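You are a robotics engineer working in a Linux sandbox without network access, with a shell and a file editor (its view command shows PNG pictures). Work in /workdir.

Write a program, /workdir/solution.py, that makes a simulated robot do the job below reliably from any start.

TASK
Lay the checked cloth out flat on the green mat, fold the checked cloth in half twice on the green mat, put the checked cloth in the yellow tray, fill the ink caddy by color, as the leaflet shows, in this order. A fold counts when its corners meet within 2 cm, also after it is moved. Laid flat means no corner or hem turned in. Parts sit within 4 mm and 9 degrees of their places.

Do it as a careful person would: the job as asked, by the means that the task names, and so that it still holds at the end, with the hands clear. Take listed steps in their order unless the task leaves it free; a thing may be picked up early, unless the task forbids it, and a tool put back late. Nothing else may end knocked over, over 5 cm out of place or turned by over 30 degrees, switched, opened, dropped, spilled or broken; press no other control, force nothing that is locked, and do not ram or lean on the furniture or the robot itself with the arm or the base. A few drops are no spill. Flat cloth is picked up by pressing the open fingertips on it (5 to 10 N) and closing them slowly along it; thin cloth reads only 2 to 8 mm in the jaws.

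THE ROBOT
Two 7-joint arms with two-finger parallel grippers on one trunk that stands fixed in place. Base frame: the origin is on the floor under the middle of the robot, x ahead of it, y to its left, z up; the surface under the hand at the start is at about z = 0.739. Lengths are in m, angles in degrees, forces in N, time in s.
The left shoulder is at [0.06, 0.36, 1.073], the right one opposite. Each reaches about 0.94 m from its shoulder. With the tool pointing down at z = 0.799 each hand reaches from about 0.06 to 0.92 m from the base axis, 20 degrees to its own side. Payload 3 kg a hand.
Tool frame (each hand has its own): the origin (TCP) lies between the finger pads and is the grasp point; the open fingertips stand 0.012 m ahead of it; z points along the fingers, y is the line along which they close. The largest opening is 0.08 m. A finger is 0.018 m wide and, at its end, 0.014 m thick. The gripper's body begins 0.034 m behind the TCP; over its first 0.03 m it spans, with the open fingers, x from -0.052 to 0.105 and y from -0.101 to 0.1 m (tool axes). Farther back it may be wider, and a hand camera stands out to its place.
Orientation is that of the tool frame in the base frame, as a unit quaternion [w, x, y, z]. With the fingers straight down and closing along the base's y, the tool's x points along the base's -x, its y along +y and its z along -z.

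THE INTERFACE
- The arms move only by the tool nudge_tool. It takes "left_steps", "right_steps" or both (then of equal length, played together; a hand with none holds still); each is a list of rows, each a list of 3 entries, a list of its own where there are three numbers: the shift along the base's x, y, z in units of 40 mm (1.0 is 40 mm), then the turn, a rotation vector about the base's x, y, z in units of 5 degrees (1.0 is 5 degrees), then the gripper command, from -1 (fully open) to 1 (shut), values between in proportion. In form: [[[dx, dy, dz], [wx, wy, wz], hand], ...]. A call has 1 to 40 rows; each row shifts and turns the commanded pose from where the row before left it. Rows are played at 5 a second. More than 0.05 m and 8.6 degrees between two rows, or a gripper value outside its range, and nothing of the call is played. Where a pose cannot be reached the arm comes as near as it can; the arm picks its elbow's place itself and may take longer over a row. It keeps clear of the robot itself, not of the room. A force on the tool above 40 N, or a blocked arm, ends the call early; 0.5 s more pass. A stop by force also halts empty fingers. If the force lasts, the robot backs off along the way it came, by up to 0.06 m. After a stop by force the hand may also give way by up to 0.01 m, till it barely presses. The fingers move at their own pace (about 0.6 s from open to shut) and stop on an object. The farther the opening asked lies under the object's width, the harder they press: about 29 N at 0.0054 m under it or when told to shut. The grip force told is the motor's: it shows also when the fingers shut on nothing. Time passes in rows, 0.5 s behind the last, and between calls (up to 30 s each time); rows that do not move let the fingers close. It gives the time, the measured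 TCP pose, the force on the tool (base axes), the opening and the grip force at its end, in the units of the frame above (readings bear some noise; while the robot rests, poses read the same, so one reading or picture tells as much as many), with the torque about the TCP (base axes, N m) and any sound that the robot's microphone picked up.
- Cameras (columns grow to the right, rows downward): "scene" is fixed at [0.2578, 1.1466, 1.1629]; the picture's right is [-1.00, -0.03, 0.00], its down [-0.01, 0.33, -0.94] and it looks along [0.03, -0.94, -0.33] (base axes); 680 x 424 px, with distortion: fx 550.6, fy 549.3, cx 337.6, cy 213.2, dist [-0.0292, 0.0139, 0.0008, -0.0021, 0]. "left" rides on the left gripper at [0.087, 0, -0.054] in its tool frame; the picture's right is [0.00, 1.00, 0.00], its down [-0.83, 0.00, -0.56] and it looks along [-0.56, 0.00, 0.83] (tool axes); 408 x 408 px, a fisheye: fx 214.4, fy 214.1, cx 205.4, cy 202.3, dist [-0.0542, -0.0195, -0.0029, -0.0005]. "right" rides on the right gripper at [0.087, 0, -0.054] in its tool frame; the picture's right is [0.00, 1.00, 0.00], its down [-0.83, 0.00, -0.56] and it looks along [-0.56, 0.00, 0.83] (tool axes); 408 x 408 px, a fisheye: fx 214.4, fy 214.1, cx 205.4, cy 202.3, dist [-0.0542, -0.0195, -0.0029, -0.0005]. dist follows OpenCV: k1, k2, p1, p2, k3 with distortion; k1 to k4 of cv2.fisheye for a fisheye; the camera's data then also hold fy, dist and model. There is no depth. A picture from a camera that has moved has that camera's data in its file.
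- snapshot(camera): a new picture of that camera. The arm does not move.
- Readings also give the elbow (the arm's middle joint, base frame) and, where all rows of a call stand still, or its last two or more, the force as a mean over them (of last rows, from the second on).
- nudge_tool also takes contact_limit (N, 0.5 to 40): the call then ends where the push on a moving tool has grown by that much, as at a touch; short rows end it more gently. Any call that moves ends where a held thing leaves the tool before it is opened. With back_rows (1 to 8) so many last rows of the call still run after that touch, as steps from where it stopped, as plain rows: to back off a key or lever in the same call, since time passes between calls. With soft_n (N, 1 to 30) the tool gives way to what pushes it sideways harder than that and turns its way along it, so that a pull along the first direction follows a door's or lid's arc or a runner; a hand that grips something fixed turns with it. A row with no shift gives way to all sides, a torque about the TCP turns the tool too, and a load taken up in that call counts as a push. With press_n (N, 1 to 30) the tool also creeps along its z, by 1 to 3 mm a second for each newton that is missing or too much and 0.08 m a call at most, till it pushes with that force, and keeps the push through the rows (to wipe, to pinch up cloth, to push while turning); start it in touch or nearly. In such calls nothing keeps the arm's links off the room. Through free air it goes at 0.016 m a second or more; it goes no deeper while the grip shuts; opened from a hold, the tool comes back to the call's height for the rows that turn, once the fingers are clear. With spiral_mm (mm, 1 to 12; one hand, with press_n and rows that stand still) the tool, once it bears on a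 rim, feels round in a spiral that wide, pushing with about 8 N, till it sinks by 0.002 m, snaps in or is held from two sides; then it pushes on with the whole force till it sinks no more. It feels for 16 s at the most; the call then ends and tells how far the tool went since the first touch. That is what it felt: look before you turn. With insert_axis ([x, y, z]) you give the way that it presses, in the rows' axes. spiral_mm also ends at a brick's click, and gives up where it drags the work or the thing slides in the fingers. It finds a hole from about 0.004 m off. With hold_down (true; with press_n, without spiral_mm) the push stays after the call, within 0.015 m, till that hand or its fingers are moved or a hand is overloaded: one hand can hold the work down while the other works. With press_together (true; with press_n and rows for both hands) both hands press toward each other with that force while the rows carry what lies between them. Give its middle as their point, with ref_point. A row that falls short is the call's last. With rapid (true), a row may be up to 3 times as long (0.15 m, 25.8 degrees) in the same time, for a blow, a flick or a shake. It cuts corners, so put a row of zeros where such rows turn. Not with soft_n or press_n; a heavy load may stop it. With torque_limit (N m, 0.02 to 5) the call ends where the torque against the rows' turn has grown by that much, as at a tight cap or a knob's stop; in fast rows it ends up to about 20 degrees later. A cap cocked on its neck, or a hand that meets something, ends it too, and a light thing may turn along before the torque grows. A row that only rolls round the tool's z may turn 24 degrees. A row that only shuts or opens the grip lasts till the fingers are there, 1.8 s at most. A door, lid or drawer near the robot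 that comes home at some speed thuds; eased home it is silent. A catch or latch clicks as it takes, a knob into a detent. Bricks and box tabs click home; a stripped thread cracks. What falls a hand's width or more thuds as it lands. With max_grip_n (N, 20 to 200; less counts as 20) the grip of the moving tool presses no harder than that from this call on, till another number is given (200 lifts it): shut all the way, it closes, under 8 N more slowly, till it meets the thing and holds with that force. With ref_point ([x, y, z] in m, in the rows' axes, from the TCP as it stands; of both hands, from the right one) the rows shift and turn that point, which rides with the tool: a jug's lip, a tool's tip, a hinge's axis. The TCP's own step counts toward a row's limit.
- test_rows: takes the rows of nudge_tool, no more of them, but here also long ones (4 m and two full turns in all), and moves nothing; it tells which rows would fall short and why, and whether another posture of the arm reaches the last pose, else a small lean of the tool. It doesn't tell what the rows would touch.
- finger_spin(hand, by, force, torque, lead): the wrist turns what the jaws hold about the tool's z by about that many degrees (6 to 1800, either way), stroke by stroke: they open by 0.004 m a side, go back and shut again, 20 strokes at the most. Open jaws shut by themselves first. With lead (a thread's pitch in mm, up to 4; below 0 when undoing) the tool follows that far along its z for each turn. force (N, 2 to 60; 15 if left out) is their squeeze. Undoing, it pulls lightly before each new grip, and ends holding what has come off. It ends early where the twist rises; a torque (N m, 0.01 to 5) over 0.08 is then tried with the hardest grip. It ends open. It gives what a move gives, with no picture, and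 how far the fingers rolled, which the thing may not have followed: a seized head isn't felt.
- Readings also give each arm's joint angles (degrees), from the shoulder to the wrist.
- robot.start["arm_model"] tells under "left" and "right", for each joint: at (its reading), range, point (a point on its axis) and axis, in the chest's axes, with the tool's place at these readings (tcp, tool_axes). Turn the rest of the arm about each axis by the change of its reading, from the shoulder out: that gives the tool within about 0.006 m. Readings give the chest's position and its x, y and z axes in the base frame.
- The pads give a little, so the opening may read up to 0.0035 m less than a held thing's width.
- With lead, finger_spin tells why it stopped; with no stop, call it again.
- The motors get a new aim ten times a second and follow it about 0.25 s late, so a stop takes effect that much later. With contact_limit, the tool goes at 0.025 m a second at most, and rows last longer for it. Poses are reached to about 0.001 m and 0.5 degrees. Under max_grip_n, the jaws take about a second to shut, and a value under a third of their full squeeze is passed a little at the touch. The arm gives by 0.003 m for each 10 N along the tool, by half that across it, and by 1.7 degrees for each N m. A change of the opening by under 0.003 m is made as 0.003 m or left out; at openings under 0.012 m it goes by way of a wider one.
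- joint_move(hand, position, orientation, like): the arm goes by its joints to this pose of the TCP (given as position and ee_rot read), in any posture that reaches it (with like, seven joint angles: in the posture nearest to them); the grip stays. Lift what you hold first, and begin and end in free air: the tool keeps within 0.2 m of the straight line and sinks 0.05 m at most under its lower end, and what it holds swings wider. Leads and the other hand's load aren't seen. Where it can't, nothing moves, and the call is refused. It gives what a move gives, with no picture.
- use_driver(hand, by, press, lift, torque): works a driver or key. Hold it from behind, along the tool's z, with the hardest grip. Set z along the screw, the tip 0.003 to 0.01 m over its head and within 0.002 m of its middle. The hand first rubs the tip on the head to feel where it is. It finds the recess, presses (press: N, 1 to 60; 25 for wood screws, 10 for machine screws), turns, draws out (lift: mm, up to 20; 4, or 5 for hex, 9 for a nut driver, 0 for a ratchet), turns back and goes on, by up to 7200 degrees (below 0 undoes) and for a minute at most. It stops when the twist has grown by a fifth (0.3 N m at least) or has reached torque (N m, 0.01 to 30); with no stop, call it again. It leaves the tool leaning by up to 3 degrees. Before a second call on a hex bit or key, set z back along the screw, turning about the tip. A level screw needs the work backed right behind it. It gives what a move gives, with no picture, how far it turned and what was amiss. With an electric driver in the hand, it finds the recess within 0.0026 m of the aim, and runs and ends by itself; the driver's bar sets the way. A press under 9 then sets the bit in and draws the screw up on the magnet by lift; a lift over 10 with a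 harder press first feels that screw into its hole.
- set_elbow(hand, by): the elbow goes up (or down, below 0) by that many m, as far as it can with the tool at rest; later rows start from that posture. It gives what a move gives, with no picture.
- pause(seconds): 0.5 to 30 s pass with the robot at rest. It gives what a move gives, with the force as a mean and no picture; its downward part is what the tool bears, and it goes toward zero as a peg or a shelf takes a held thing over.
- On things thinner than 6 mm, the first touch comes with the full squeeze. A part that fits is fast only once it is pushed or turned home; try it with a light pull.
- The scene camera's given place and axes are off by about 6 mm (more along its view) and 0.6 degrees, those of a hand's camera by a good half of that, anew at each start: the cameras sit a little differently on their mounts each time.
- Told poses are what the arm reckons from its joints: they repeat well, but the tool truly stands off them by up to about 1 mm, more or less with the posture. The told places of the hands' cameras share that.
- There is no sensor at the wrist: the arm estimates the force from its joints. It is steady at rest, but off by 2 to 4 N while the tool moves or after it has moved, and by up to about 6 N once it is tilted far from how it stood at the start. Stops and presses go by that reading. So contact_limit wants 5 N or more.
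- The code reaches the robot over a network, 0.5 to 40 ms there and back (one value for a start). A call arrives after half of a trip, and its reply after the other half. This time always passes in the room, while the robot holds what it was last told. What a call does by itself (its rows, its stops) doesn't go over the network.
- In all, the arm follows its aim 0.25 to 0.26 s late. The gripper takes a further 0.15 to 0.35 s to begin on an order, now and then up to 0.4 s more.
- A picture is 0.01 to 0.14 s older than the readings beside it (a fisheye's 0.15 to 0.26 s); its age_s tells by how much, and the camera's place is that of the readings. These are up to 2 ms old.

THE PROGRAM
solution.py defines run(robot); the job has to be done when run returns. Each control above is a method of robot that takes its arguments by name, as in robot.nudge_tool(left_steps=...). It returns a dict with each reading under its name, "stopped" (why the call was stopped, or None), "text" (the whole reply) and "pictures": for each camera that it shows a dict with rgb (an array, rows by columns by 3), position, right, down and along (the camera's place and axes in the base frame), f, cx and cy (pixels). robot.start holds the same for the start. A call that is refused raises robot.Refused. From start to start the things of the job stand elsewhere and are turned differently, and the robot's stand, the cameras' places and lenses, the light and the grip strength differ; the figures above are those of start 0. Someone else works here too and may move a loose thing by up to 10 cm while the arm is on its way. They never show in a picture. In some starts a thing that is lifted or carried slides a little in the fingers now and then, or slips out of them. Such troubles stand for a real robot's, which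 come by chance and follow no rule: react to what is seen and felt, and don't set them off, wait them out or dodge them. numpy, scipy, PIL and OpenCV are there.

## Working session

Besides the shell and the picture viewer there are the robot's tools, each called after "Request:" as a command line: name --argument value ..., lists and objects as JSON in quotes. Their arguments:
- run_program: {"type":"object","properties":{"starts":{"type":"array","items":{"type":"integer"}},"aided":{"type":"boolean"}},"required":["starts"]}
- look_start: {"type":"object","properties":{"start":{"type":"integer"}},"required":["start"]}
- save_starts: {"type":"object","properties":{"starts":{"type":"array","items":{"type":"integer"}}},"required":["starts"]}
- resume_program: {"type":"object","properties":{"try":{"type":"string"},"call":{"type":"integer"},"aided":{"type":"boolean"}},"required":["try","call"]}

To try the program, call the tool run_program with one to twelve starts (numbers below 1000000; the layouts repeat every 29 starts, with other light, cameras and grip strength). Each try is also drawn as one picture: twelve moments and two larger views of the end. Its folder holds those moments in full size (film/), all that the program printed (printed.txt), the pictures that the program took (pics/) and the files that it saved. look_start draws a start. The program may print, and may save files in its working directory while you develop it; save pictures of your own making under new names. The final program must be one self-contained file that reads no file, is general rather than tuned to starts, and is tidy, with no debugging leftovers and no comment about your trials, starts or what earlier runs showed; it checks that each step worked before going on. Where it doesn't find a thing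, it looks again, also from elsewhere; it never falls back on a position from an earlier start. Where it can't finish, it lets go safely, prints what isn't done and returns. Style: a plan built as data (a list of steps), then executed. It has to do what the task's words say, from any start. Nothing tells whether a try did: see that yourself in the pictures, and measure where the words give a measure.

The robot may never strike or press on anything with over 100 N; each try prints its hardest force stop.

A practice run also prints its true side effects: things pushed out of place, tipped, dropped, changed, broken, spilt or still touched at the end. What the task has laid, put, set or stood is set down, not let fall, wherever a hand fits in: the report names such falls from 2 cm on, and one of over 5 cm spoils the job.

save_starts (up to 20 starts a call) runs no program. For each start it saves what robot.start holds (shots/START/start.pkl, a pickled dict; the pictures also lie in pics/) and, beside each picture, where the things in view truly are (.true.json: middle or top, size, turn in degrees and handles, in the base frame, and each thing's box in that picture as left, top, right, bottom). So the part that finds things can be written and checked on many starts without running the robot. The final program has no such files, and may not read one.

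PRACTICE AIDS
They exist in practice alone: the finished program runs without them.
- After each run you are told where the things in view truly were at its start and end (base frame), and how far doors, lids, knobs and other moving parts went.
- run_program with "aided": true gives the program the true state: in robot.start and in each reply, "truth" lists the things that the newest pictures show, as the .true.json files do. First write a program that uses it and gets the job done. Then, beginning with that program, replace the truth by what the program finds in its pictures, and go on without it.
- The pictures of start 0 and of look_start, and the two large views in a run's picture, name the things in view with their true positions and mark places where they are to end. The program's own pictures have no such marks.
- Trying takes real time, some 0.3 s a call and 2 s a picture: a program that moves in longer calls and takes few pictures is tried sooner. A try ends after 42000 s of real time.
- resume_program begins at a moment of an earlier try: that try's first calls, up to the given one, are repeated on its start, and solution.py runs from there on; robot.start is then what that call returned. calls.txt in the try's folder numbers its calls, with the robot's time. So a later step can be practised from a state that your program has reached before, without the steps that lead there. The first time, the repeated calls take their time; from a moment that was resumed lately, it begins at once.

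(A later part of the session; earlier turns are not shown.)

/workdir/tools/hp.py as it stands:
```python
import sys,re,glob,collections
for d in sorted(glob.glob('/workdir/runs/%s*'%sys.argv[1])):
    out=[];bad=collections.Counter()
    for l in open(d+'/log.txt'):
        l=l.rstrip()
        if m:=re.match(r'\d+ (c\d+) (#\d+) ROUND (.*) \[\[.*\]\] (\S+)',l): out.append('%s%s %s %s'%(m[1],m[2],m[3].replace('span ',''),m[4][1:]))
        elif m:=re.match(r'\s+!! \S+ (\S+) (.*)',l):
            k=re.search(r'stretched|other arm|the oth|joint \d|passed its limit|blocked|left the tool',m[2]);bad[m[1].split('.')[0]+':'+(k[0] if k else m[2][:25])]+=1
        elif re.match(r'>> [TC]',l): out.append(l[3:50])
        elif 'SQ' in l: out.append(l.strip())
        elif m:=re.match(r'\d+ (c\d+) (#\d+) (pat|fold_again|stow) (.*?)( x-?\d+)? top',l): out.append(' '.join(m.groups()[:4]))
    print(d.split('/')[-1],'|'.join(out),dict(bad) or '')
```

Request:
run_program --starts '[33,44,20,49]' --aided true

```text
start 33: the program ran to its end; ended at 360 s after 198 calls; force stops 0; side effects: none; picture: runs/168_start33/film.png
truly, at the start (base frame, m): checked cloth middle [0.459, 0.283, 0.761], its own corners [[0.43, 0.4, 0.743], [0.415, 0.201, 0.745], [0.528, 0.315, 0.743], [0.445, 0.331, 0.752]], 25% lying open; green mat top [0.61, -0.038, 0.744], turned -83.0 degrees; yellow tray top [0.729, 0.317, 0.746], turned -102.0 degrees; pink ink cube middle [0.5, -0.355, 0.753], turned -6.0 degrees; pink dauber middle [0.592, -0.385, 0.768], turned -74.0 degrees; pink ink refill middle [0.61, -0.32, 0.772], turned -174.0 degrees; yellow ink cube middle [0.474, -0.425, 0.753], turned 15.0 degrees; yellow dauber middle [0.569, -0.329, 0.768], turned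 -80.0 degrees; yellow ink refill middle [0.499, -0.478, 0.772], turned 162.0 degrees; blue ink cube middle [0.558, -0.269, 0.753], turned 104.0 degrees; blue dauber middle [0.641, -0.384, 0.768], turned 95.0 degrees; blue ink refill middle [0.518, -0.402, 0.772], turned 6.0 degrees; oak ink caddy middle [0.744, -0.349, 0.753], turned -83.0 degrees; yellow tray middle [0.729, 0.317, 0.756], turned -102.0 degrees; ink caddy leaflet middle [0.929, -0.032, 0.875], turned -89.0 degrees
truly, at the end (base frame, m): checked cloth middle [0.548, -0.025, 0.747], its own corners [[0.6, 0.144, 0.745], [0.599, 0.122, 0.745], [0.622, -0.167, 0.745], [0.646, -0.135, 0.746]], 51% lying open; green mat top [0.61, -0.038, 0.744], turned -83.0 degrees; yellow tray top [0.729, 0.317, 0.746], turned -102.0 degrees; pink ink cube middle [0.5, -0.355, 0.753], turned -6.0 degrees; pink dauber middle [0.592, -0.385, 0.768], turned -74.0 degrees; pink ink refill middle [0.61, -0.32, 0.772], turned -174.0 degrees; yellow ink cube middle [0.474, -0.425, 0.753], turned 15.0 degrees; yellow dauber middle [0.569, -0.329, 0.768], turned -80.0 degrees; yellow ink refill middle [0.499, -0.478, 0.772], turned 162.0 degrees; blue ink cube middle [0.558, -0.269, 0.753], turned 104.0 degrees; blue dauber middle [0.641, -0.384, 0.768], turned 95.0 degrees; blue ink refill middle [0.518, -0.402, 0.772], turned 6.0 degrees; folded blue baby t-shirt middle [0.537, 0.552, 0.771]; folded blue baby t-shirt middle [0.532, 0.546, 0.752]; yellow tray middle [0.729, 0.317, 0.756], turned -102.0 degrees

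start 44: the program ran to its end; ended at 359 s after 199 calls; force stops 0; side effects: none; picture: runs/168_start44/film.png
truly, at the start (base frame, m): checked cloth middle [0.547, 0.201, 0.765], its own corners [[0.527, 0.331, 0.75], [0.519, 0.13, 0.749], [0.642, 0.207, 0.747], [0.578, 0.262, 0.747]], 26% lying open; green mat top [0.688, -0.1, 0.749], turned -86.0 degrees; yellow tray top [0.824, 0.239, 0.751], turned -95.0 degrees; pink ink cube middle [0.557, -0.442, 0.757], turned 174.0 degrees; pink dauber middle [0.677, -0.501, 0.773], turned -111.0 degrees; pink ink refill middle [0.663, -0.362, 0.777], turned -86.0 degrees; yellow ink cube middle [0.575, -0.513, 0.757], turned -66.0 degrees; yellow dauber middle [0.609, -0.378, 0.773], turned -64.0 degrees; yellow ink refill middle [0.675, -0.407, 0.777], turned -60.0 degrees; blue ink cube middle [0.546, -0.364, 0.757], turned -92.0 degrees; blue dauber middle [0.627, -0.434, 0.773], turned -62.0 degrees; blue ink refill middle [0.638, -0.322, 0.777], turned -125.0 degrees; yellow tray middle [0.824, 0.239, 0.761], turned -95.0 degrees; folded blue baby t-shirt middle [0.645, 0.493, 0.775]; folded blue baby t-shirt middle [0.64, 0.486, 0.756]; oak ink caddy middle [0.806, -0.418, 0.758], turned -86.0 degrees
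truly, at the end (base frame, m): checked cloth middle [0.628, -0.072, 0.751], its own corners [[0.697, 0.09, 0.749], [0.707, -0.199, 0.752], [0.69, -0.224, 0.753], [0.693, 0.072, 0.751]], 51% lying open; green mat top [0.688, -0.1, 0.749], turned -86.0 degrees; yellow tray top [0.824, 0.239, 0.751], turned -95.0 degrees; pink ink cube middle [0.557, -0.442, 0.757], turned 174.0 degrees; pink dauber middle [0.677, -0.501, 0.773], turned -111.0 degrees; pink ink refill middle [0.663, -0.362, 0.777], turned -86.0 degrees; yellow ink cube middle [0.575, -0.513, 0.757], turned -66.0 degrees; yellow dauber middle [0.609, -0.378, 0.773], turned -64.0 degrees; yellow ink refill middle [0.675, -0.407, 0.777], turned -60.0 degrees; blue ink cube middle [0.546, -0.364, 0.757], turned -92.0 degrees; blue dauber middle [0.627, -0.434, 0.773], turned -62.0 degrees; blue ink refill middle [0.638, -0.322, 0.777], turned -125.0 degrees; folded blue baby t-shirt middle [0.645, 0.493, 0.775]; folded blue baby t-shirt middle [0.64, 0.486, 0.756]

start 20: the program ran to its end; ended at 389 s after 205 calls; force stops 34, the hardest at 102 N; side effects: none; picture: runs/168_start20/film.png
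truly, at the start (base frame, m): checked cloth middle [0.365, -0.148, 0.772], its own corners [[0.359, -0.089, 0.749], [0.354, -0.134, 0.746], [0.391, -0.185, 0.747], [0.411, -0.096, 0.746]], 22% lying open; green mat top [0.472, -0.456, 0.747], turned -86.0 degrees; yellow tray top [0.594, -0.098, 0.749], turned -84.0 degrees; pink ink cube middle [0.314, -0.757, 0.756], turned 128.0 degrees; pink dauber middle [0.401, -0.723, 0.771], turned -113.0 degrees; pink ink refill middle [0.326, -0.813, 0.775], turned 95.0 degrees; yellow ink cube middle [0.376, -0.866, 0.756], turned -80.0 degrees; yellow dauber middle [0.467, -0.869, 0.771], turned 129.0 degrees; yellow ink refill middle [0.474, -0.804, 0.775], turned 166.0 degrees; blue ink cube middle [0.314, -0.697, 0.756], turned 89.0 degrees; blue dauber middle [0.461, -0.751, 0.771], turned -101.0 degrees; blue ink refill middle [0.33, -0.9, 0.775], turned 113.0 degrees; folded blue baby t-shirt middle [0.429, 0.137, 0.774]; folded blue baby t-shirt middle [0.424, 0.13, 0.755]; oak ink caddy middle [0.589, -0.774, 0.756], turned -86.0 degrees; ink caddy leaflet middle [0.809, -0.489, 0.878], turned -95.0 degrees
truly, at the end (base frame, m): checked cloth middle [0.319, -0.468, 0.731], its own corners [[0.262, -0.517, 0.592], [0.38, -0.621, 0.758], [0.429, -0.512, 0.748], [0.266, -0.388, 0.677]], 45% lying open; green mat top [0.472, -0.456, 0.747], turned -86.0 degrees; pink ink cube middle [0.314, -0.757, 0.756], turned 128.0 degrees; pink dauber middle [0.401, -0.723, 0.771], turned -113.0 degrees; pink ink refill middle [0.326, -0.813, 0.775], turned 95.0 degrees; yellow ink cube middle [0.376, -0.866, 0.756], turned -80.0 degrees; yellow dauber middle [0.467, -0.869, 0.771], turned 129.0 degrees; yellow ink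 refill middle [0.474, -0.804, 0.775], turned 166.0 degrees; blue ink cube middle [0.314, -0.697, 0.756], turned 89.0 degrees; blue dauber middle [0.461, -0.751, 0.771], turned -101.0 degrees; blue ink refill middle [0.33, -0.9, 0.775], turned 113.0 degrees; folded blue baby t-shirt middle [0.429, 0.137, 0.774]; folded blue baby t-shirt middle [0.424, 0.13, 0.755]; oak ink caddy middle [0.589, -0.774, 0.756], turned -86.0 degrees

start 49: the program ran to its end; ended at 592 s after 284 calls; force stops 7, the hardest at 63 N; side effects: none; picture: runs/168_start49/film.png
truly, at the start (base frame, m): checked cloth middle [0.365, -0.148, 0.772], its own corners [[0.359, -0.089, 0.749], [0.354, -0.134, 0.746], [0.391, -0.185, 0.747], [0.411, -0.096, 0.746]], 22% lying open; green mat top [0.472, -0.456, 0.747], turned -86.0 degrees; yellow tray top [0.594, -0.097, 0.749], turned -84.0 degrees; pink ink cube middle [0.315, -0.757, 0.756], turned 128.0 degrees; pink dauber middle [0.401, -0.723, 0.771], turned -113.0 degrees; pink ink refill middle [0.326, -0.813, 0.775], turned 95.0 degrees; yellow ink cube middle [0.376, -0.866, 0.756], turned -80.0 degrees; yellow dauber middle [0.467, -0.869, 0.771], turned 129.0 degrees; yellow ink refill middle [0.474, -0.804, 0.775], turned 166.0 degrees; blue ink cube middle [0.314, -0.697, 0.756], turned 89.0 degrees; blue dauber middle [0.461, -0.751, 0.771], turned -101.0 degrees; blue ink refill middle [0.33, -0.9, 0.775], turned 113.0 degrees; yellow tray middle [0.594, -0.097, 0.759], turned -84.0 degrees; folded blue baby t-shirt middle [0.429, 0.137, 0.774]; folded blue baby t-shirt middle [0.424, 0.13, 0.755]
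truly, at the end (base frame, m): checked cloth middle [0.513, -0.492, 0.754], its own corners [[0.578, -0.48, 0.751], [0.37, -0.403, 0.763], [0.426, -0.466, 0.748], [0.676, -0.571, 0.751]], 57% lying open; green mat top [0.472, -0.456, 0.747], turned -86.0 degrees; yellow tray top [0.594, -0.097, 0.749], turned -84.0 degrees; pink ink cube middle [0.315, -0.757, 0.756], turned 128.0 degrees; pink dauber middle [0.401, -0.723, 0.771], turned -113.0 degrees; pink ink refill middle [0.326, -0.813, 0.775], turned 95.0 degrees; yellow ink cube middle [0.376, -0.866, 0.756], turned -80.0 degrees; yellow dauber middle [0.467, -0.869, 0.771], turned 129.0 degrees; yellow ink refill middle [0.474, -0.804, 0.775], turned 166.0 degrees; blue ink cube middle [0.314, -0.697, 0.756], turned 89.0 degrees; blue dauber middle [0.461, -0.751, 0.771], turned -101.0 degrees; blue ink refill middle [0.33, -0.9, 0.775], turned 113.0 degrees; folded blue baby t-shirt middle [0.429, 0.137, 0.774]; folded blue baby t-shirt middle [0.424, 0.13, 0.755]; oak ink caddy middle [0.59, -0.774, 0.756], turned -86.0 degrees
```

```bash
cd /workdir && python3 tools/hp.py 168
```

```text
168_start20 c42#13 comb .38|c59#16 comb .44|c81#19 comb .43|c100#22 comb .44|c116#25 comb .41|c135#28 comb .55|c153#31 comb .51|c171#34 comb .51|Trouble: the cloth does not open out|Trouble: a hand met something on its way {'_w:passed its limit': 33, 'lift:passed its limit': 1}
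168_start33 c42#13 comb .37|c56#16 comb .47|c70#19 comb .5|c84#22 comb .89|c98#25 comb .92|c117#31 pull .93|c134#35 pull .99|c151#39 squa .0|c188 #48 pat HALF [[4,22,0],[28,29,1]] 
168_start44 c44#13 comb .44|c58#16 comb .83|c72#19 comb .85|c86#22 comb .8|c100#25 comb .91|c119#31 pull .94|c136#35 pull .97|c153#39 squa .99|c189 #48 pat HALF [[5,18,-2],[19,24,-1]] 
168_start49 c42#13 comb .42|c57#16 comb .44|c71#19 comb .5|c87#22 comb .45|c102#25 comb .57|c117#28 comb .57|c133#31 comb .57|c148#34 comb .5|Trouble: the cloth does not open out|c170#40 comb .48|c185#43 comb .5|c200#46 comb .56|c216#49 comb .55|c230#52 comb .58|c245#55 comb .57|c259#58 comb .58|c274#61 comb .57|Trouble: the cloth does not open out {'_w:passed its limit': 7}
```

```bash
cd /workdir && ls src exp | head -150 && wc -l src/*.py && cat tools/build.sh
```

```text
exp:
60_cloth_0104.txt
base0.py
cal_0.pkl
cal_1.pkl
cal_10.pkl
cal_102.pkl
cal_107.pkl
cal_11.pkl
cal_116.pkl
cal_117.pkl
cal_118.pkl
cal_119.pkl
cal_12.pkl
cal_121.pkl
cal_123.pkl
cal_124.pkl
cal_125.pkl
cal_126.pkl
cal_127.pkl
cal_128.pkl
cal_13.pkl
cal_130.pkl
cal_14.pkl
cal_15.pkl
cal_16.pkl
cal_17.pkl
cal_18.pkl
cal_19.pkl
cal_2.pkl
cal_20.pkl
cal_203.pkl
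cal_204.pkl
cal_205.pkl
cal_206.pkl
cal_208.pkl
cal_21.pkl
cal_211.pkl
cal_212.pkl
cal_213.pkl
cal_214.pkl
cal_215.pkl
cal_216.pkl
cal_217.pkl
cal_218.pkl
cal_219.pkl
cal_22.pkl
cal_220.pkl
cal_221.pkl
cal_222.pkl
cal_223.pkl
cal_224.pkl
cal_225.pkl
cal_226.pkl
cal_227.pkl
cal_228.pkl
cal_229.pkl
cal_23.pkl
cal_230.pkl
cal_231.pkl
cal_232.pkl
cal_233.pkl
cal_234.pkl
cal_235.pkl
cal_237.pkl
cal_238.pkl
cal_239.pkl
cal_24.pkl
cal_240.pkl
cal_241.pkl
cal_242.pkl
cal_243.pkl
cal_244.pkl
cal_245.pkl
cal_246.pkl
cal_248.pkl
cal_25.pkl
cal_250.pkl
cal_251.pkl
cal_253.pkl
cal_254.pkl
cal_255.pkl
cal_256.pkl
cal_257.pkl
cal_258.pkl
cal_259.pkl
cal_26.pkl
cal_260.pkl
cal_261.pkl
cal_262.pkl
cal_263.pkl
cal_264.pkl
cal_266.pkl
cal_268.pkl
cal_269.pkl
cal_27.pkl
cal_270.pkl
cal_271.pkl
cal_272.pkl
cal_273.pkl
cal_274.pkl
cal_28.pkl
cal_285.pkl
cal_29.pkl
cal_3.pkl
cal_30.pkl
cal_301.pkl
cal_302.pkl
cal_303.pkl
cal_304.pkl
cal_306.pkl
cal_307.pkl
cal_308.pkl
cal_309.pkl
cal_31.pkl
cal_311.pkl
cal_312.pkl
cal_313.pkl
cal_315.pkl
cal_316.pkl
cal_318.pkl
cal_32.pkl
cal_33.pkl
cal_4.pkl
cal_44.pkl
cal_49.pkl
cal_5.pkl
cal_51.pkl
cal_53.pkl
cal_6.pkl
cal_62.pkl
cal_7.pkl
cal_73.pkl
cal_78.pkl
cal_8.pkl
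cal_80.pkl
cal_9.pkl
cal_91.pkl
dev.py
devc.py
devh.py
devp.py
devs.py
dropcases.pkl
e1.py
e10.py
e11.py
e12.py
e13.py
e14.py
    34 src/00_head.py
   173 src/10_geometry.py
    76 src/20_camera.py
   140 src/30_arms.py
   260 src/40_table.py
   120 src/50_sight.py
   205 src/60_cloth.py
   281 src/66_steps.py
   328 src/70_parts.py
   486 src/80_caddy.py
    58 src/90_plan.py
  2161 total
#!/bin/bash
# build.sh [extra files appended]
cd /workdir; cat src/*.py "$@" > solution.py; cat src/*.py > tools/sol.py
if [ $# -gt 0 ]; then echo 'run = quiet(run)' >> solution.py; fi
python3 -m py_compile solution.py
```

```bash
cd /workdir && cat src/60_cloth.py
```

```text
# ---------------------------------------------------------------- handling the cloth

HOME = np.array([0.0, 0.03])
PLEAT_WIDTH = 0.044
PLEAT_LEAD = {"left": -0.001, "right": 0.002}
OVERHANG = 0.02
CORNER_OVERHANG = 0.027
RELEASE_HEIGHT = 0.027
TRAY_WAY = np.array([(-0.056, 0.012), (-0.04, 0.055), (0.005, 0.12), (0.085, 0.165)])
DIPS = ((30, 0.028), (25, 0.026), (22, 0.023), (19, 0.02), (17, 0.017), (14, 0.013))


@dataclass
class Hold:
    """How a hand takes an end of the folded cloth: turned by yaw and leant against that end's frame."""
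    hand: str
    yaw: float
    lean: float

    def pose(self, frame, along, z, tilt, opening=0.0):
        """The fingers swung ahead by tilt, with the lower one's tip at a point of the frame's first axis."""
        ahead, r = at(frame.axes[0], 0), facing(frame.yaw + self.yaw, self.lean)
        swing = turn(np.cross(ahead, UP), tilt)
        offset = ahead * np.sign(tilt) * opening / 2 - r.apply(UP) * FINGERTIP
        return Pose(at(frame.world([along, 0.0]), z) + swing.apply(offset), swing * r)


class Fingers:
    """What the fingers do to cloth: pinch, pat, slide and let go."""
    HOVER = 0.028

    def __init__(self, table):
        self.table, self.arms = table, table.arms

    def hover(self, poses, opening, clearance=0.09):
        self.table.travel({hand: pose.raised(self.HOVER) for hand, pose in poses.items()}, opening, clearance)

    def land(self, poses):
        for hand in poses:
            self.arms.swing_elbow_out(hand)
        self.arms.move({hand: pose.raised(0.009) for hand, pose in poses.items()}, 0.05)
        for hand, pose in poses.items():
            if not self.arms.touch_down(hand, pose.raised(-0.012)):
                raise Trouble("the fingers met no surface")

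    def pinch(self, poses, width):
        """Presses the open fingers on the cloth and closes them along it."""
        self.land(poses)
        for _ in range(4):
            openings = np.linspace(width, 0.0, int(width / 0.0039) + 2).repeat(2)
            if not self.arms.play({hand: [(Pose(self.arms.pose(hand).p, pose.r), opening) for opening in openings]
                                   for hand, pose in poses.items()}, press_n=8):
                break
            width = max(self.arms.opening(hand) for hand in poses)
        self.arms.move({hand: self.arms.pose(hand).raised(0.01) for hand in poses}, 0.05, opening=0.0)

    def holding(self, hands, layers=1):
        return all(self.arms.opening(hand) >= 0.8 * layers * CLOTH_THICKNESS for hand in hands)

    def carry(self, paths):
        """Takes the held cloth along a list of poses for each hand."""
        while self.arms.play({hand: [(pose, 0.0) for pose in path] for hand, path in paths.items()}):
            hand, path = next(iter(paths.items()))
            reached = int(np.argmin([self.arms.pose(hand).gap(pose)[0] for pose in path]))
            if not self.holding(paths) or reached == len(path) - 1:
                break
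            paths = {hand: path[reached + 1:] for hand, path in paths.items()}
        if not self.holding(paths):
            raise Trouble("the cloth slipped from the fingers")

    def draw(self, goals, speed=0.1):
        self.arms.move(goals, speed, within=0.008)
        if not self.holding(goals):
            raise Trouble("the cloth slipped from the fingers")

    def unpleat(self, hand):
        """Lets go with the fingers pressed down, so that they draw the pleat flat."""
        pose = self.arms.pose(hand)
        self.land({hand: on_tips(pose.tip, self.table.mat_z, pose.r)})
        self.arms.play({hand: [(self.arms.pose(hand), opening) for opening in np.arange(0.012, 0.06, 0.005)]}, press_n=3)
        self.arms.lift([hand], self.HOVER)

    def let_go(self, hands, ahead):
        """Opens the fingers a little, towards the side that the held fold is to fall on."""
        self.arms.play({hand: [(self.arms.pose(hand).shifted(at(ahead, 0) * (opening / 2 - 0.004)), opening)
                               for opening in (0.012, 0.018, 0.024, 0.03)] for hand in hands})
        self.arms.lift(hands, 0.05)

    def pat(self, spots, yaw, layers):
        """Presses the cloth flat at each of the spots."""
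        floor, opening = self.table.mat_z, 0.02
        hand, rs = self.table.stance(spots, [yaw])
        self.table.make_room(hand, min(spots, key=lambda xy: SIDE[hand] * xy[1]))
        poses = [on_tips(xy, floor + layers * CLOTH_THICKNESS - 0.001, r) for xy, r in zip(spots, rs)]
        self.hover({hand: poses[0]}, opening)
        track = []
        for last, pose in zip(poses[:1] + poses, poses):
            shares = np.linspace(0, 1, int(np.ceil(np.max(np.divide(last.gap(pose), [0.04, 7])))) + 1)[1:]
            track += [last.towards(pose, share).raised(self.HOVER) for share in shares]
            track += [pose.raised(height) for height in (0.024, 0.014, 0.005, 0.0, 0.0, 0.0, 0.016, self.HOVER)]
        self.arms.play({hand: [(pose, opening) for pose in track]})

    def drag(self, legs, opening, force, stride=0.012):
        """Takes the pressing fingers from one pose to another, at the height they are at. Tells why they stopped, if they did."""
        distance, angle = np.max([start.gap(goal) for start, goal in legs.values()], 0)
        shares = np.r_[0, np.linspace(0, 1, int(max(distance / stride, angle / 3, 3)) + 1)]
        return self.arms.play({hand: [(start.towards(goal, share).raised(self.arms.pose(hand).p[2] - start.p[2]), opening)
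                                      for share in shares] for hand, (start, goal) in legs.items()}, press_n=force)

    def slide(self, ways, opening=0.012, force=8, squeeze=0.0):
        """Presses the fingertips on the cloth at the first of their poses, and slides it along through the others.

        A squeeze raises a low wave between the fingers.
        """
        starts = {hand: way[0] for hand, way in ways.items()}
        self.hover(starts, opening)
        self.land(starts)
        for leg in range(max(map(len, ways.values())) - 1):
            if self.drag({hand: way[leg:leg + 2] for hand, way in ways.items()}, opening - squeeze, force):
                break
        self.arms.lift(ways, self.HOVER)

    def comb(self, frame):
        """Turns crumpled cloth a quarter round and slides it half over the table's edge and back.

        The edge turns out what is tucked under on that side. The fingers stay on the cloth until it is back.
        """
        table, arms, mat = self.table, self.arms, self.table.mat
        start = frame.world([0.0, 0.03])
        home, brink = mat.world([HOME + [0.04, 0.0], [table.edge + 0.03, HOME[1]]])
        hand = min(HANDS, key=lambda hand: abs(np.linalg.norm(home - arms.shoulder[hand][:2]) - 0.6))
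        yaw, lean = (180, 0) if hand == "left" else (0, 0)
        lean = np.interp(np.linalg.norm(brink - arms.shoulder[hand][:2]), (0.25, 0.38), (22 * SIDE[hand], 0))
        r = table.leaning(hand, [home, brink], mat.yaw + yaw, lean)
        grip = {hand: on_tips(start, table.mat_z + 0.004, table.leaning(hand, [start], frame.yaw + yaw + 90))}
        table.make_room(hand, min(home, start, key=lambda xy: SIDE[hand] * xy[1]))
        self.hover(grip, 0.06)
        self.land(grip)
        for goal in (home, brink, home):
            for _ in range(8):
                now = arms.pose(hand)
                if not self.drag({hand: (on_tips(now.tip, table.mat_z, now.r), on_tips(goal, table.mat_z, r))}, 0.06, 6, 0.008):
                    break
        arms.lift([hand], 0.05)

    def turn_about(self, start, goal, yaws, force):
        """Slides folded cloth from one frame to another, with the open fingers pressed on its middle."""
        table, swing = self.table, wrap(goal.yaw - start.yaw)

        def way(hand, yaw):
            r = table.leaning(hand, [start.centre], yaw - swing)
            return [on_tips(start.centre, table.mat_z, r), on_tips(goal.centre, table.mat_z, turn(UP, swing) * r)]

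        def ease(option):
            hand, poses = option
            roll = self.arms.twist(hand, poses[1]) - self.arms.twist(hand, poses[0])
            return min(self.arms.reserve(hand, *poses), 0.1) - poses[0].r.apply(UP)[2] - (abs(roll - swing) > 180)

        hand, poses = max(((hand, way(hand, goal.yaw + yaw)) for yaw, hand in product(yaws, HANDS)), key=ease)
        table.make_room(hand, min(start.centre, goal.centre, key=lambda xy: SIDE[hand] * xy[1]))
        self.slide({hand: poses}, 0.07, force)

    def take_overhang(self, hold, end, depth, layers):
        """Reaches under the end that stands out over the table's edge, turns it up and takes it that deep by its faces.

        Gives how much of the cloth stands in the jaws: the more, the lower they dipped and the thicker it reads.
        """
        table, arms, hand = self.table, self.arms, hold.hand
        edge = table.edge - table.mat.local(end.centre)[0]
        table.make_room(hand, end.centre)
        table.travel({hand: hold.pose(end, -0.006, table.z + 0.05, 20, FULL_OPENING)}, FULL_OPENING)
        for tilt, dip in DIPS:
            way = [hold.pose(end, along, table.z + height, tilt, FULL_OPENING) for along, height in (
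                (-0.006, 0.02), (-0.006, -dip), (min(dip * np.tan(np.radians(tilt)) - 0.002, edge - 0.004), -dip),
                (edge - 0.004, 0.002), (depth, 0.012))]
            if arms.can_reach(hand, [pose.raised(-0.005) for pose in way]):
                break
        for pose in way:
            arms.move({hand: pose}, 0.05)
        arms.play({hand: [(hold.pose(end, depth, table.z + 0.012, tilt, opening), opening)
                          for opening in np.r_[np.linspace(0.07, 0, 8), 0, 0, 0]]})
        if not self.holding([hand], layers):
            raise Trouble("the fingers did not catch all layers of the cloth")
        return dip + np.interp(arms.opening(hand) / (layers * CLOTH_THICKNESS), (1.1, 1.35), (0.006, 0.0135))

    def put_down(self, hand):
        """Brings the cloth that a hand holds down on the mat: the higher it hangs, the farther from the table's edge."""
        table, pose = self.table, self.arms.pose(hand)
        height = pose.p[2] - table.mat_z
        spot = table.mat.world(np.clip(table.mat.local(pose.p), [min(height - 0.23, 0.0), -0.1], 0.1))
        table.make_room(hand, spot)
        for level in (height, min(height, 0.03)):
            self.arms.move({hand: self.arms.within_reach(hand, Pose(at(spot, table.mat_z + level), pose.r))}, 0.08, within=0.02)

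    def release(self):
        """Lays down whatever cloth the fingers hold, and lifts them clear."""
        arms = self.arms
        shut = sorted((hand for hand in HANDS if not arms.asked_opening[hand]), key=arms.opening)
        for hand in shut:
            if hand == shut[-1] and self.holding([hand]):
                self.put_down(hand)
            arms.set_opening([hand], FULL_OPENING)
        for hand in HANDS:
            if arms.pose(hand).p[2] < self.table.z + 0.1:
                arms.lift([hand], 0.1)
```

```bash
cd /workdir && cat src/66_steps.py && cat exp/e85.py && cat exp/e88.py
```

```text
class Cloth:
    """The steps of the job that concern the cloth."""
    SPOTS = ((-0.07, 0.34), (-0.05, 0.0), (-0.07, 0.55), (-0.07, -0.25))
    TRAY_SPOTS = ((0.15, 0.34), (0.05, 0.42), (0.22, 0.48), (0.1, 0.2))

    def __init__(self, table):
        self.table, self.arms, self.fingers = table, table.arms, Fingers(table)
        self.middle = self.folded = self.tray = None
        self.laundry_edge = -np.inf
        self.creased = self.tucked = False

    def look(self, spots, height=0.22, thickness=0.002, hand=None):
        hand = hand or self.table.nearer_hand(np.mean(spots, 0))
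        return Sight(self.table, [self.table.look_at(hand, xy, height, self.table.mat.yaw) for xy in spots], thickness)

    def find(self):
        """Looks for the loose cloth where it should be or is likely to be, until it is seen from right above."""
        mat = self.table.mat
        for spot in ([] if self.middle is None else [self.middle]) + list(mat.world(self.SPOTS)):
            with suppress(Trouble):
                for _ in range(3):
                    sight = self.look([spot + 0.02 * mat.axes[0]], 0.3)
                    self.middle = sight.middle
                    if np.linalg.norm(sight.middle - spot) < 0.07:
                        return sight
                    spot = sight.middle
        raise Trouble("the cloth is not to be seen")

    def look_at_mat(self):
        return self.look(self.table.mat.world(HOME + [[-0.04, 0.0], [0.06, 0.0]]), 0.27)

    def lies_on_mat(self, sight, size, slack, corner_gap):
        """Whether the cloth lies on the mat as a full rectangle of about that size."""
        return (np.abs(np.sort(sight.rect.size) - size).max() < slack and sight.corner_gaps().max() < corner_gap
                and self.table.mat.inset(sight.outline).min() > 0)

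    def is_flat(self):
        """Cloth that has been crumpled keeps its creases, and lies a little smaller for them."""
        sight, shrinkage = self.look_at_mat(), 0.007 * self.creased
        self.tucked = self.creased and sight.area < 0.88 * CLOTH_SIDE ** 2
        return self.lies_on_mat(sight, CLOTH_SIDE - shrinkage, 0.01 + shrinkage, 0.015)

    def is_halved(self):
        return self.lies_on_mat(self.look_at_folded(), [CLOTH_SIDE / 2, CLOTH_SIDE - 0.007], 0.011, 0.0095)

    def is_quartered(self):
        return self.lies_on_mat(self.look_at_folded(), CLOTH_SIDE / 2, 0.014, 0.019)

    def is_stowed(self):
        self.find_tray()
        sight = self.look([self.tray.centre], 0.22, 0.008)
        return self.tray.inset(sight.outline).min() > -0.01 and sight.rect.size.max() < CLOTH_SIDE / 2 + 0.03

    def look_at_folded(self):
        """Finds the folded cloth anew. Its frame runs along the first fold and has that on its left."""
        spots = [[-0.1, 0.0], [0.1, 0.0]] if self.folded.size[0] > 0.2 else [[0.0, 0.0]]
        sight = self.look(self.folded.world(spots), 0.22, 0.005)
        self.folded = sight.rect.seen_along(self.folded.yaw)
        return sight

    def push_over_step(self, sight):
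        """Pushes the spread cloth's leading hem onto the mat. The hem climbs the mat's edge only if it meets it aslant."""
        table, mat = self.table, self.table.mat
        near, far = sight.corners()[2:]
        hem = Rect(far, sight.rect.size, angle_of(far - near))
        yaw = hem.yaw if mat.inset(far) > 0.003 else mat.yaw + 14
        frames = [hem, Rect(far, hem.size, yaw), Rect(far - mat.axes[1] * (0.028 - mat.inset(far)), hem.size, yaw)]
        short_of_mat = max(0.043 + 0.18 * np.sin(np.radians(yaw - mat.yaw)), 0.08)
        spots = [frame.world([-0.13, short_of_mat]) for frame in frames]
        hand, rs = table.stance(spots, [hem.yaw + 90])
        table.make_room(hand, spots[-1])
        self.fingers.slide({hand: [on_tips(xy, table.z, turn(UP, frame.yaw - hem.yaw) * r)
                                   for xy, frame, r in zip(spots, frames, rs)]}, 0.07, squeeze=0.005)

    def draw_onto_mat(self, sight):
        """Slides the spread cloth by its leading corner past the tray and onto the mat, as far as one hand reaches."""
        table, mat, hem = self.table, self.table.mat, sight.far_hem()
        inward = np.array([-0.016, 0.007])
        start = mat.local(sight.corners()[3] + inward @ hem.axes)
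        goal = HOME + inward + np.array([0.5, -0.5]) * CLOTH_SIDE - [0.06, 0.0]
        bend = np.array([min(start[0], goal[0] - 0.05), min(start[1], goal[1] + 0.03)])
        spots = mat.world([*np.linspace(start, bend, 4), goal])
        skews = max(wrap(hem.yaw - mat.yaw), 0) * np.array([1.0, 0.7, 0.4, 0.1, 0.1])
        for count in range(len(spots), 1, -1):
            hand, rs = table.stance(spots[:count], [mat.yaw + 90])
            if all(r.apply(UP)[2] < -0.98 for r in rs):
                break
        table.make_room(hand, min(spots[:count], key=lambda xy: SIDE[hand] * xy[1]))
        self.fingers.slide({hand: [on_tips(xy, table.mat_z, turn(UP, skew) * r) for xy, skew, r in zip(spots, skews, rs)]})
        self.middle = spots[count - 1] + np.array([-0.12, 0.15]) @ mat.axes

    def square_up(self, sight):
        """Draws the spread cloth taut and to its place on the mat by its two far corners."""
        table, mat, hem = self.table, self.table.mat, sight.far_hem()
        ways = {}
        for hand, corner in zip(HANDS, sight.corners()[[0, 3]]):
            inward = np.array([-0.025, -0.03 * SIDE[hand]])
            start = corner + inward @ hem.axes
            goal = mat.world(HOME + inward + np.array([1, SIDE[hand]]) * (CLOTH_SIDE / 2 + 0.002))
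            _, (r, _) = table.stance([goal, start], [mat.yaw - SIDE[hand] * yaw for yaw in (35, 60, 90)], [hand])
            ways[hand] = [on_tips(start, table.mat_z, turn(UP, hem.yaw - mat.yaw) * r), on_tips(goal, table.mat_z, r)]
        table.travel({hand: way[0].shifted([0, 0.05 * SIDE[hand], 0.12]) for hand, way in ways.items()})
        self.fingers.slide(ways)

    def pull_taut(self, sense):
        """Slides two opposite corners of the spread cloth out to their places, which unrolls one that is turned over."""
        table, mat, sight, ways = self.table, self.table.mat, self.look_at_mat(), {}
        for hand in HANDS:
            outward = SIDE[hand] * np.array([sense, 1])
            gap, nearest = cKDTree(sight.outline).query(sight.rect.world(outward * sight.rect.size / 2))
            tip = sight.outline[nearest]
            spots = [tip + np.clip(gap, 0.018, 0.07) * sight.inward(tip), mat.world(HOME + outward * (CLOTH_SIDE / 2 - 0.01))]
            _, (r, _) = table.stance(spots, [mat.yaw + angle_of(outward) + swing for swing in (0, 40, -40)], [hand])
            ways[hand] = [on_tips(xy, table.mat_z, table.leaning(hand, spots, Pose(tip, r).yaw)) for xy in spots]
        table.travel({hand: way[0].shifted([0, 0.02 * SIDE[hand], 0.12]) for hand, way in ways.items()})
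        self.fingers.slide(ways, 0.004)

    def check_free(self, sight):
        """Raises Trouble where the laundry that the cloth leant on has come along with it."""
        if len(sight.at_laundry):
            edge = self.table.mat.local(sight.at_laundry)[:, 1].max()
            self.laundry_edge = max(edge, self.laundry_edge)
            if edge < self.laundry_edge - 0.05:
                raise Trouble("the cloth is caught in the laundry")

    def open_out(self, sight):
        for _ in range(8):
            self.fingers.comb(replace(sight.rect, centre=sight.middle))
            self.middle, self.creased = self.table.mat.world(HOME), True
            sight = self.look_at_mat()
            if sight.area > 0.88 * CLOTH_SIDE ** 2 and sight.corner_gaps().max() < 0.025:
                break
        if sight.area < 0.65 * CLOTH_SIDE ** 2:
            raise Trouble("the cloth does not open out")
        for sense in (1, -1):
            self.pull_taut(sense)

    def bring_onto_mat(self):
        mat = self.table.mat
        for _ in range(6):
            sight = self.find()
            self.check_free(sight)
            corner = sight.corners()[3]
            if self.tucked or sight.area < 0.5 * CLOTH_SIDE ** 2:
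                return self.open_out(sight)
            if mat.inset(corner) < 0.012:
                self.push_over_step(sight)
            elif mat.local(corner)[1] > HOME[1] - CLOTH_SIDE / 2 + 0.02:
                self.draw_onto_mat(sight)
            else:
                return
        raise Trouble("the cloth does not come onto the mat")

    def lay_flat(self):
        self.bring_onto_mat()
        self.square_up(self.look_at_mat())

    def fold_once(self):
        """Lifts the cloth by its middle line, so that the halves hang together, and lays it down trailing."""
        table, fingers, mat = self.table, self.fingers, self.table.mat
        piece = self.look_at_mat().rect
        lane = Rect(mat.world(HOME + [np.clip(0.565 - mat.centre[0], -0.015, 0.065), 0.0]), MAT_SIZE, mat.yaw)
        self.folded = Rect(lane.world([-0.03, 0.0]), np.array([1.0, 0.5]) * CLOTH_SIDE, lane.yaw + 90)
        aside = {hand: 0.086 * SIDE[hand] for hand in HANDS}
        upright = {hand: table.leaning(hand, lane.world([[x, aside[hand]] for x in (-0.1, 0.1)]),
                                       lane.yaw - 90 * SIDE[hand], 10.0) for hand in HANDS}

        def pose(hand, frame, along, height):
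            return on_tips(frame.world([along, aside[hand]]), table.mat_z + height,
                           turn(UP, frame.yaw - lane.yaw) * upright[hand])

        table.travel({hand: pose(hand, piece, 0, 0.13).shifted([0, 0.06 * SIDE[hand], 0]) for hand in HANDS}, PLEAT_WIDTH)
        halfway = {hand: Sight(table, [self.arms.picture(hand)]).halfway(piece, aside[hand]) for hand in HANDS}
        grips = {hand: pose(hand, piece, halfway[hand] + PLEAT_LEAD[hand], 0) for hand in HANDS}
        fingers.hover(grips, PLEAT_WIDTH)
        fingers.pinch(grips, PLEAT_WIDTH)
        fingers.draw({hand: pose(hand, piece, 0.02, 0.08) for hand in HANDS})
        fingers.draw({hand: pose(hand, lane, 0.11, 0.16) for hand in HANDS})
        fingers.carry({hand: [pose(hand, lane, along, np.interp(along, [-0.08, 0.04, 0.12], [0.008, 0.115, 0.138]))
                              for along in np.linspace(0.1, -0.1, 23)] for hand in HANDS})
        fingers.let_go(HANDS, -lane.axes[0])
        fingers.pat(lane.world([[-0.108, y] for y in np.linspace(0.12, -0.12, 4)]), lane.yaw, 2)

    def choose_hold(self, goals):
        """The easiest way to take an end at the table's edge: the hold, the lane to take it in and the tilt at its goals.

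        Goals gives, for a hold and the end's frame, the poses to be reached under each tilt, the best tilt first.
        """
        table, options = self.table, []
        for hand, yaw, lean, lane in product(HANDS, (90, -90), (0, -12), np.linspace(-0.09, 0.09, 7)):
            hold, end = Hold(hand, yaw, lean), table.mat.shifted([table.edge - OVERHANG, lane])
            takes = [hold.pose(end, 0.0, table.z + height, 30, FULL_OPENING) for height in (-0.03, 0.1)]
            for rank, (tilt, poses) in enumerate(goals(hold, end).items()):
                reserve = self.arms.reserve(hand, *takes, *poses)
                strain = (200 * max(0.015 - reserve, 0) - 3 * min(reserve, 0.04) + 0.5 * rank - 0.04 * lean
                          + 2 * abs(lane) + abs(self.arms.twist(hand, takes[0])) / 2000
                          + (yaw > 0 and lane < -0.06))
                options.append((strain, hold, lane, tilt))
        return min(options, key=lambda option: option[0])[1:]

    def over_edge(self, sight, end, overhang, lane, yaws):
        """Slides the cloth so that a frame on its end stands out over the table's edge; gives that frame as it then is."""
        table = self.table
        outline, middle, swing = end.local(sight.outline), end.local(sight.middle), self.folded.yaw - end.yaw
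        goal = table.mat.shifted([table.edge - overhang, lane])
        for force in (5, 7, 9):
            self.fingers.turn_about(end.shifted(middle), goal.shifted(middle), yaws, force)
            self.folded = Rect(goal.world(middle), self.folded.size, goal.yaw + swing)
            sight = self.look([goal.world(middle + [0.02, 0.0])], 0.24, 0.004)
            end = sight.follow(goal.shifted(middle), goal.world(outline[outline[:, 0] > 0.05])).shifted(-middle)
            if abs(goal.local(end.centre)[0]) < 0.005 and abs(wrap(end.yaw - goal.yaw)) < 5:
                return end
        raise Trouble("the cloth does not slide to the table's edge")

    def fold_again(self):
        """Turns the strip's right end to the table's edge, takes it there and lays it on the other end."""
        table, fingers, aside = self.table, self.fingers, -0.005
        z = table.mat_z + RELEASE_HEIGHT
        hold, lane, tilt = self.choose_hold(lambda hold, end: {
            tilt: [hold.pose(end, CLOTH_SIDE + 0.02, z, tilt, 0.04)] for tilt in (-34, -26, -18, -10, -2)})
        sight = self.look_at_folded()
        hind, length = sight.extent(self.folded, aside)[0], np.ptp(sight.extent(self.folded, -0.055))
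        end = self.over_edge(sight, self.folded.shifted([hind, aside]), OVERHANG, lane, (90, -90))
        bite = fingers.take_overhang(hold, end, OVERHANG + 0.001, 2)
        hand, goal = hold.hand, end.shifted([length - bite, -0.002])
        start, laid = self.arms.pose(hand), hold.pose(goal, 0.0, z, tilt)
        fingers.carry({hand: [start.towards(laid, share).raised(0.09 * np.sin(np.pi * share))
                              for share in np.sin(np.linspace(0.1, np.pi / 2, 28)) ** 2]})
        self.arms.play({hand: [(hold.pose(goal, opening, z, tilt, opening), opening)
                               for opening in np.linspace(0.012, 0.06, 11).repeat(2)]})
        self.arms.lift([hand], 0.05)
        self.folded = Rect(end.world([0.75 * CLOTH_SIDE, -aside]), np.full(2, CLOTH_SIDE / 2), end.yaw)

    def find_tray(self):
        """Looks for the tray where it was last or is likely to be, and then once more from right above it."""
        table = self.table
        for spot in ([self.tray.centre] if self.tray else []) + list(table.mat.world(self.TRAY_SPOTS)):
            hand = table.nearer_hand(spot)
            tray = tray_in(table, table.look_at(hand, spot, 0.24 if self.tray else 0.3, table.mat.yaw))
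            if tray and (not self.tray or np.linalg.norm(tray.centre - spot) > 0.02):
                tray = tray_in(table, table.look_at(hand, tray.centre, 0.22, table.mat.yaw))
            if tray:
                self.tray = tray.seen_along(table.mat.yaw)
                return
        raise Trouble("the tray is not to be seen")

    def into_tray(self, hold):
        """The way along the tray's diagonal on which the hanging packet comes to lie in it."""
        diagonal = Rect(self.tray.centre, self.tray.size, self.tray.yaw + 45)
        return [hold.pose(diagonal, along, self.table.z + TRAY_FLOOR + np.interp(along, *TRAY_WAY.T),
                          np.interp(along, [-0.06, -0.02], [20, 40]))
                for along in np.linspace(TRAY_WAY[-1, 0], TRAY_WAY[0, 0], 18)]

    def stow(self):
        """Turns the packet's loose corners to the table's edge, takes them there and lays the packet trailing into the tray."""
        table, fingers, arms = self.table, self.fingers, self.arms
        floor = table.z + TRAY_FLOOR
        self.find_tray()
        hold, lane, tilt = self.choose_hold(lambda hold, end: {20: self.into_tray(hold)[::17]})
        sight = self.look_at_folded()
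        corner = Rect(self.folded.corners()[3], self.folded.size, self.folded.yaw + 135)
        end = self.over_edge(sight, corner, CORNER_OVERHANG, lane, (90, -90, 0, 180))
        fingers.take_overhang(hold, end, CORNER_OVERHANG + 0.006, 4)
        hand = hold.hand
        for along, height in ((0.03, 0.07), (0.06, 0.14), (0.13, 0.22)):
            fingers.draw({hand: hold.pose(end, along, floor + height, 40)})
        for _ in range(3):
            fingers.draw({hand: self.into_tray(hold)[0].raised(0.06)})
            tray = tray_in(table, arms.picture(hand))
            if not tray or np.linalg.norm(tray.centre - self.tray.centre) < 0.015:
                break
            self.tray = tray.seen_along(self.tray.yaw)
        fingers.draw({hand: self.into_tray(hold)[0]})
        fingers.carry({hand: self.into_tray(hold)})
        diagonal = Rect(self.tray.centre, self.tray.size, self.tray.yaw + 45)
        arms.play({hand: [(hold.pose(diagonal, TRAY_WAY[0, 0] - 0.7 * opening, floor + 0.012 + 0.3 * opening, tilt, opening), opening)
                          for opening in np.linspace(0.012, 0.036, 6)]})
        arms.lift([hand], 0.05)

INSET=0.03;FWD=0.0;ARC=0.09
class _F:
    def fold_once(self):
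        table, fingers, arms, mat = self.table, self.fingers, self.arms, self.table.mat
        sight, ways = self.look_at_mat(), {}
        lane = mat.shifted([table.edge - OVERHANG, HOME[1]])
        for hand, corner in zip(HANDS, sight.corners()[[1, 2]]):
            inward = np.array([0.06, -0.025 * SIDE[hand]])
            spots = [corner + inward @ sight.rect.axes, lane.world(inward + [0, SIDE[hand] * (CLOTH_SIDE / 2 + 0.002)])]
            r = table.leaning(hand, spots, mat.yaw - 90 * SIDE[hand])
            ways[hand] = [on_tips(xy, table.mat_z, r) for xy in spots]
        table.travel({hand: way[0].shifted([0, 0.05 * SIDE[hand], 0.12]) for hand, way in ways.items()})
        fingers.slide(ways)
        sight = self.look(lane.world([[0.08, 0.0], [0.22, 0.0]]), 0.27)
        hrep(table,'out')
        corners, z = sight.corners(), table.mat_z + RELEASE_HEIGHT - 0.004
        holds, goals, tilts = {}, {}, {}
        for hand, near, far in zip(HANDS, corners[[1, 2]], corners[[0, 3]]):
            hold = holds[hand] = Hold(hand, -90 * SIDE[hand], 0)
            end = lane.shifted([0, lane.local(near)[1] - INSET * SIDE[hand]])
            bite = fingers.take_overhang(hold, end, OVERHANG + 0.001, 1)
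            goals[hand] = Rect(far, MAT_SIZE, mat.yaw).shifted([FWD - bite, -INSET * SIDE[hand]])
            tilts[hand] = next((tilt for tilt in (-34, -26, -18, -10) if arms.reserve(hand, hold.pose(goals[hand], 0.06, z, tilt, 0.06)) > 0.01), -2)
            log('   bite', bite, tilts[hand])
        fingers.carry({hand: [arms.pose(hand).towards(holds[hand].pose(goals[hand], 0.0, z, tilts[hand]), share).raised(ARC * np.sin(np.pi * share))
                              for share in np.sin(np.linspace(0.1, np.pi / 2, 28)) ** 2] for hand in HANDS})
        hrep(table,'over')
        arms.play({hand: [(holds[hand].pose(goals[hand], opening, z, tilts[hand], opening), opening)
                          for opening in np.linspace(0.012, 0.06, 11).repeat(2)] for hand in HANDS})
        arms.lift(HANDS, 0.05)
        hrep(table,'open');rep(arms,'open')
        self.folded = Rect(lane.world([0.75 * CLOTH_SIDE, 0.0]), np.array([1.0, 0.5]) * CLOTH_SIDE, lane.yaw + 90)
        fingers.pat(lane.world([[CLOTH_SIDE / 2 + 0.008, y] for y in np.linspace(0.12, -0.12, 4)]), lane.yaw, 2)
Cloth.fold_once=_F.fold_once
_mp2=make_plan
def make_plan(r):
    p=_mp2(r);p=p[:5]+p[-1:]
    for s in p[2:]: s.attempts=1
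    p[1].attempts=2
    act=p[2].act
    def once(): p[1].attempts=0;act()
    p[2].act=once
    return p
def hooked(cls,n):
    f=getattr(cls,n)
    def _w(self,*a): f(self,*a);hrep(self.table,'ROUND '+n[:4])
    setattr(cls,n,_w)
hooked(Cloth,'pull_taut');hooked(Fingers,'comb');hooked(Cloth,'square_up')
def print(*a,**k):
    if 'file' in k: return _print(*a,**k)
    log('>>',*a)
```

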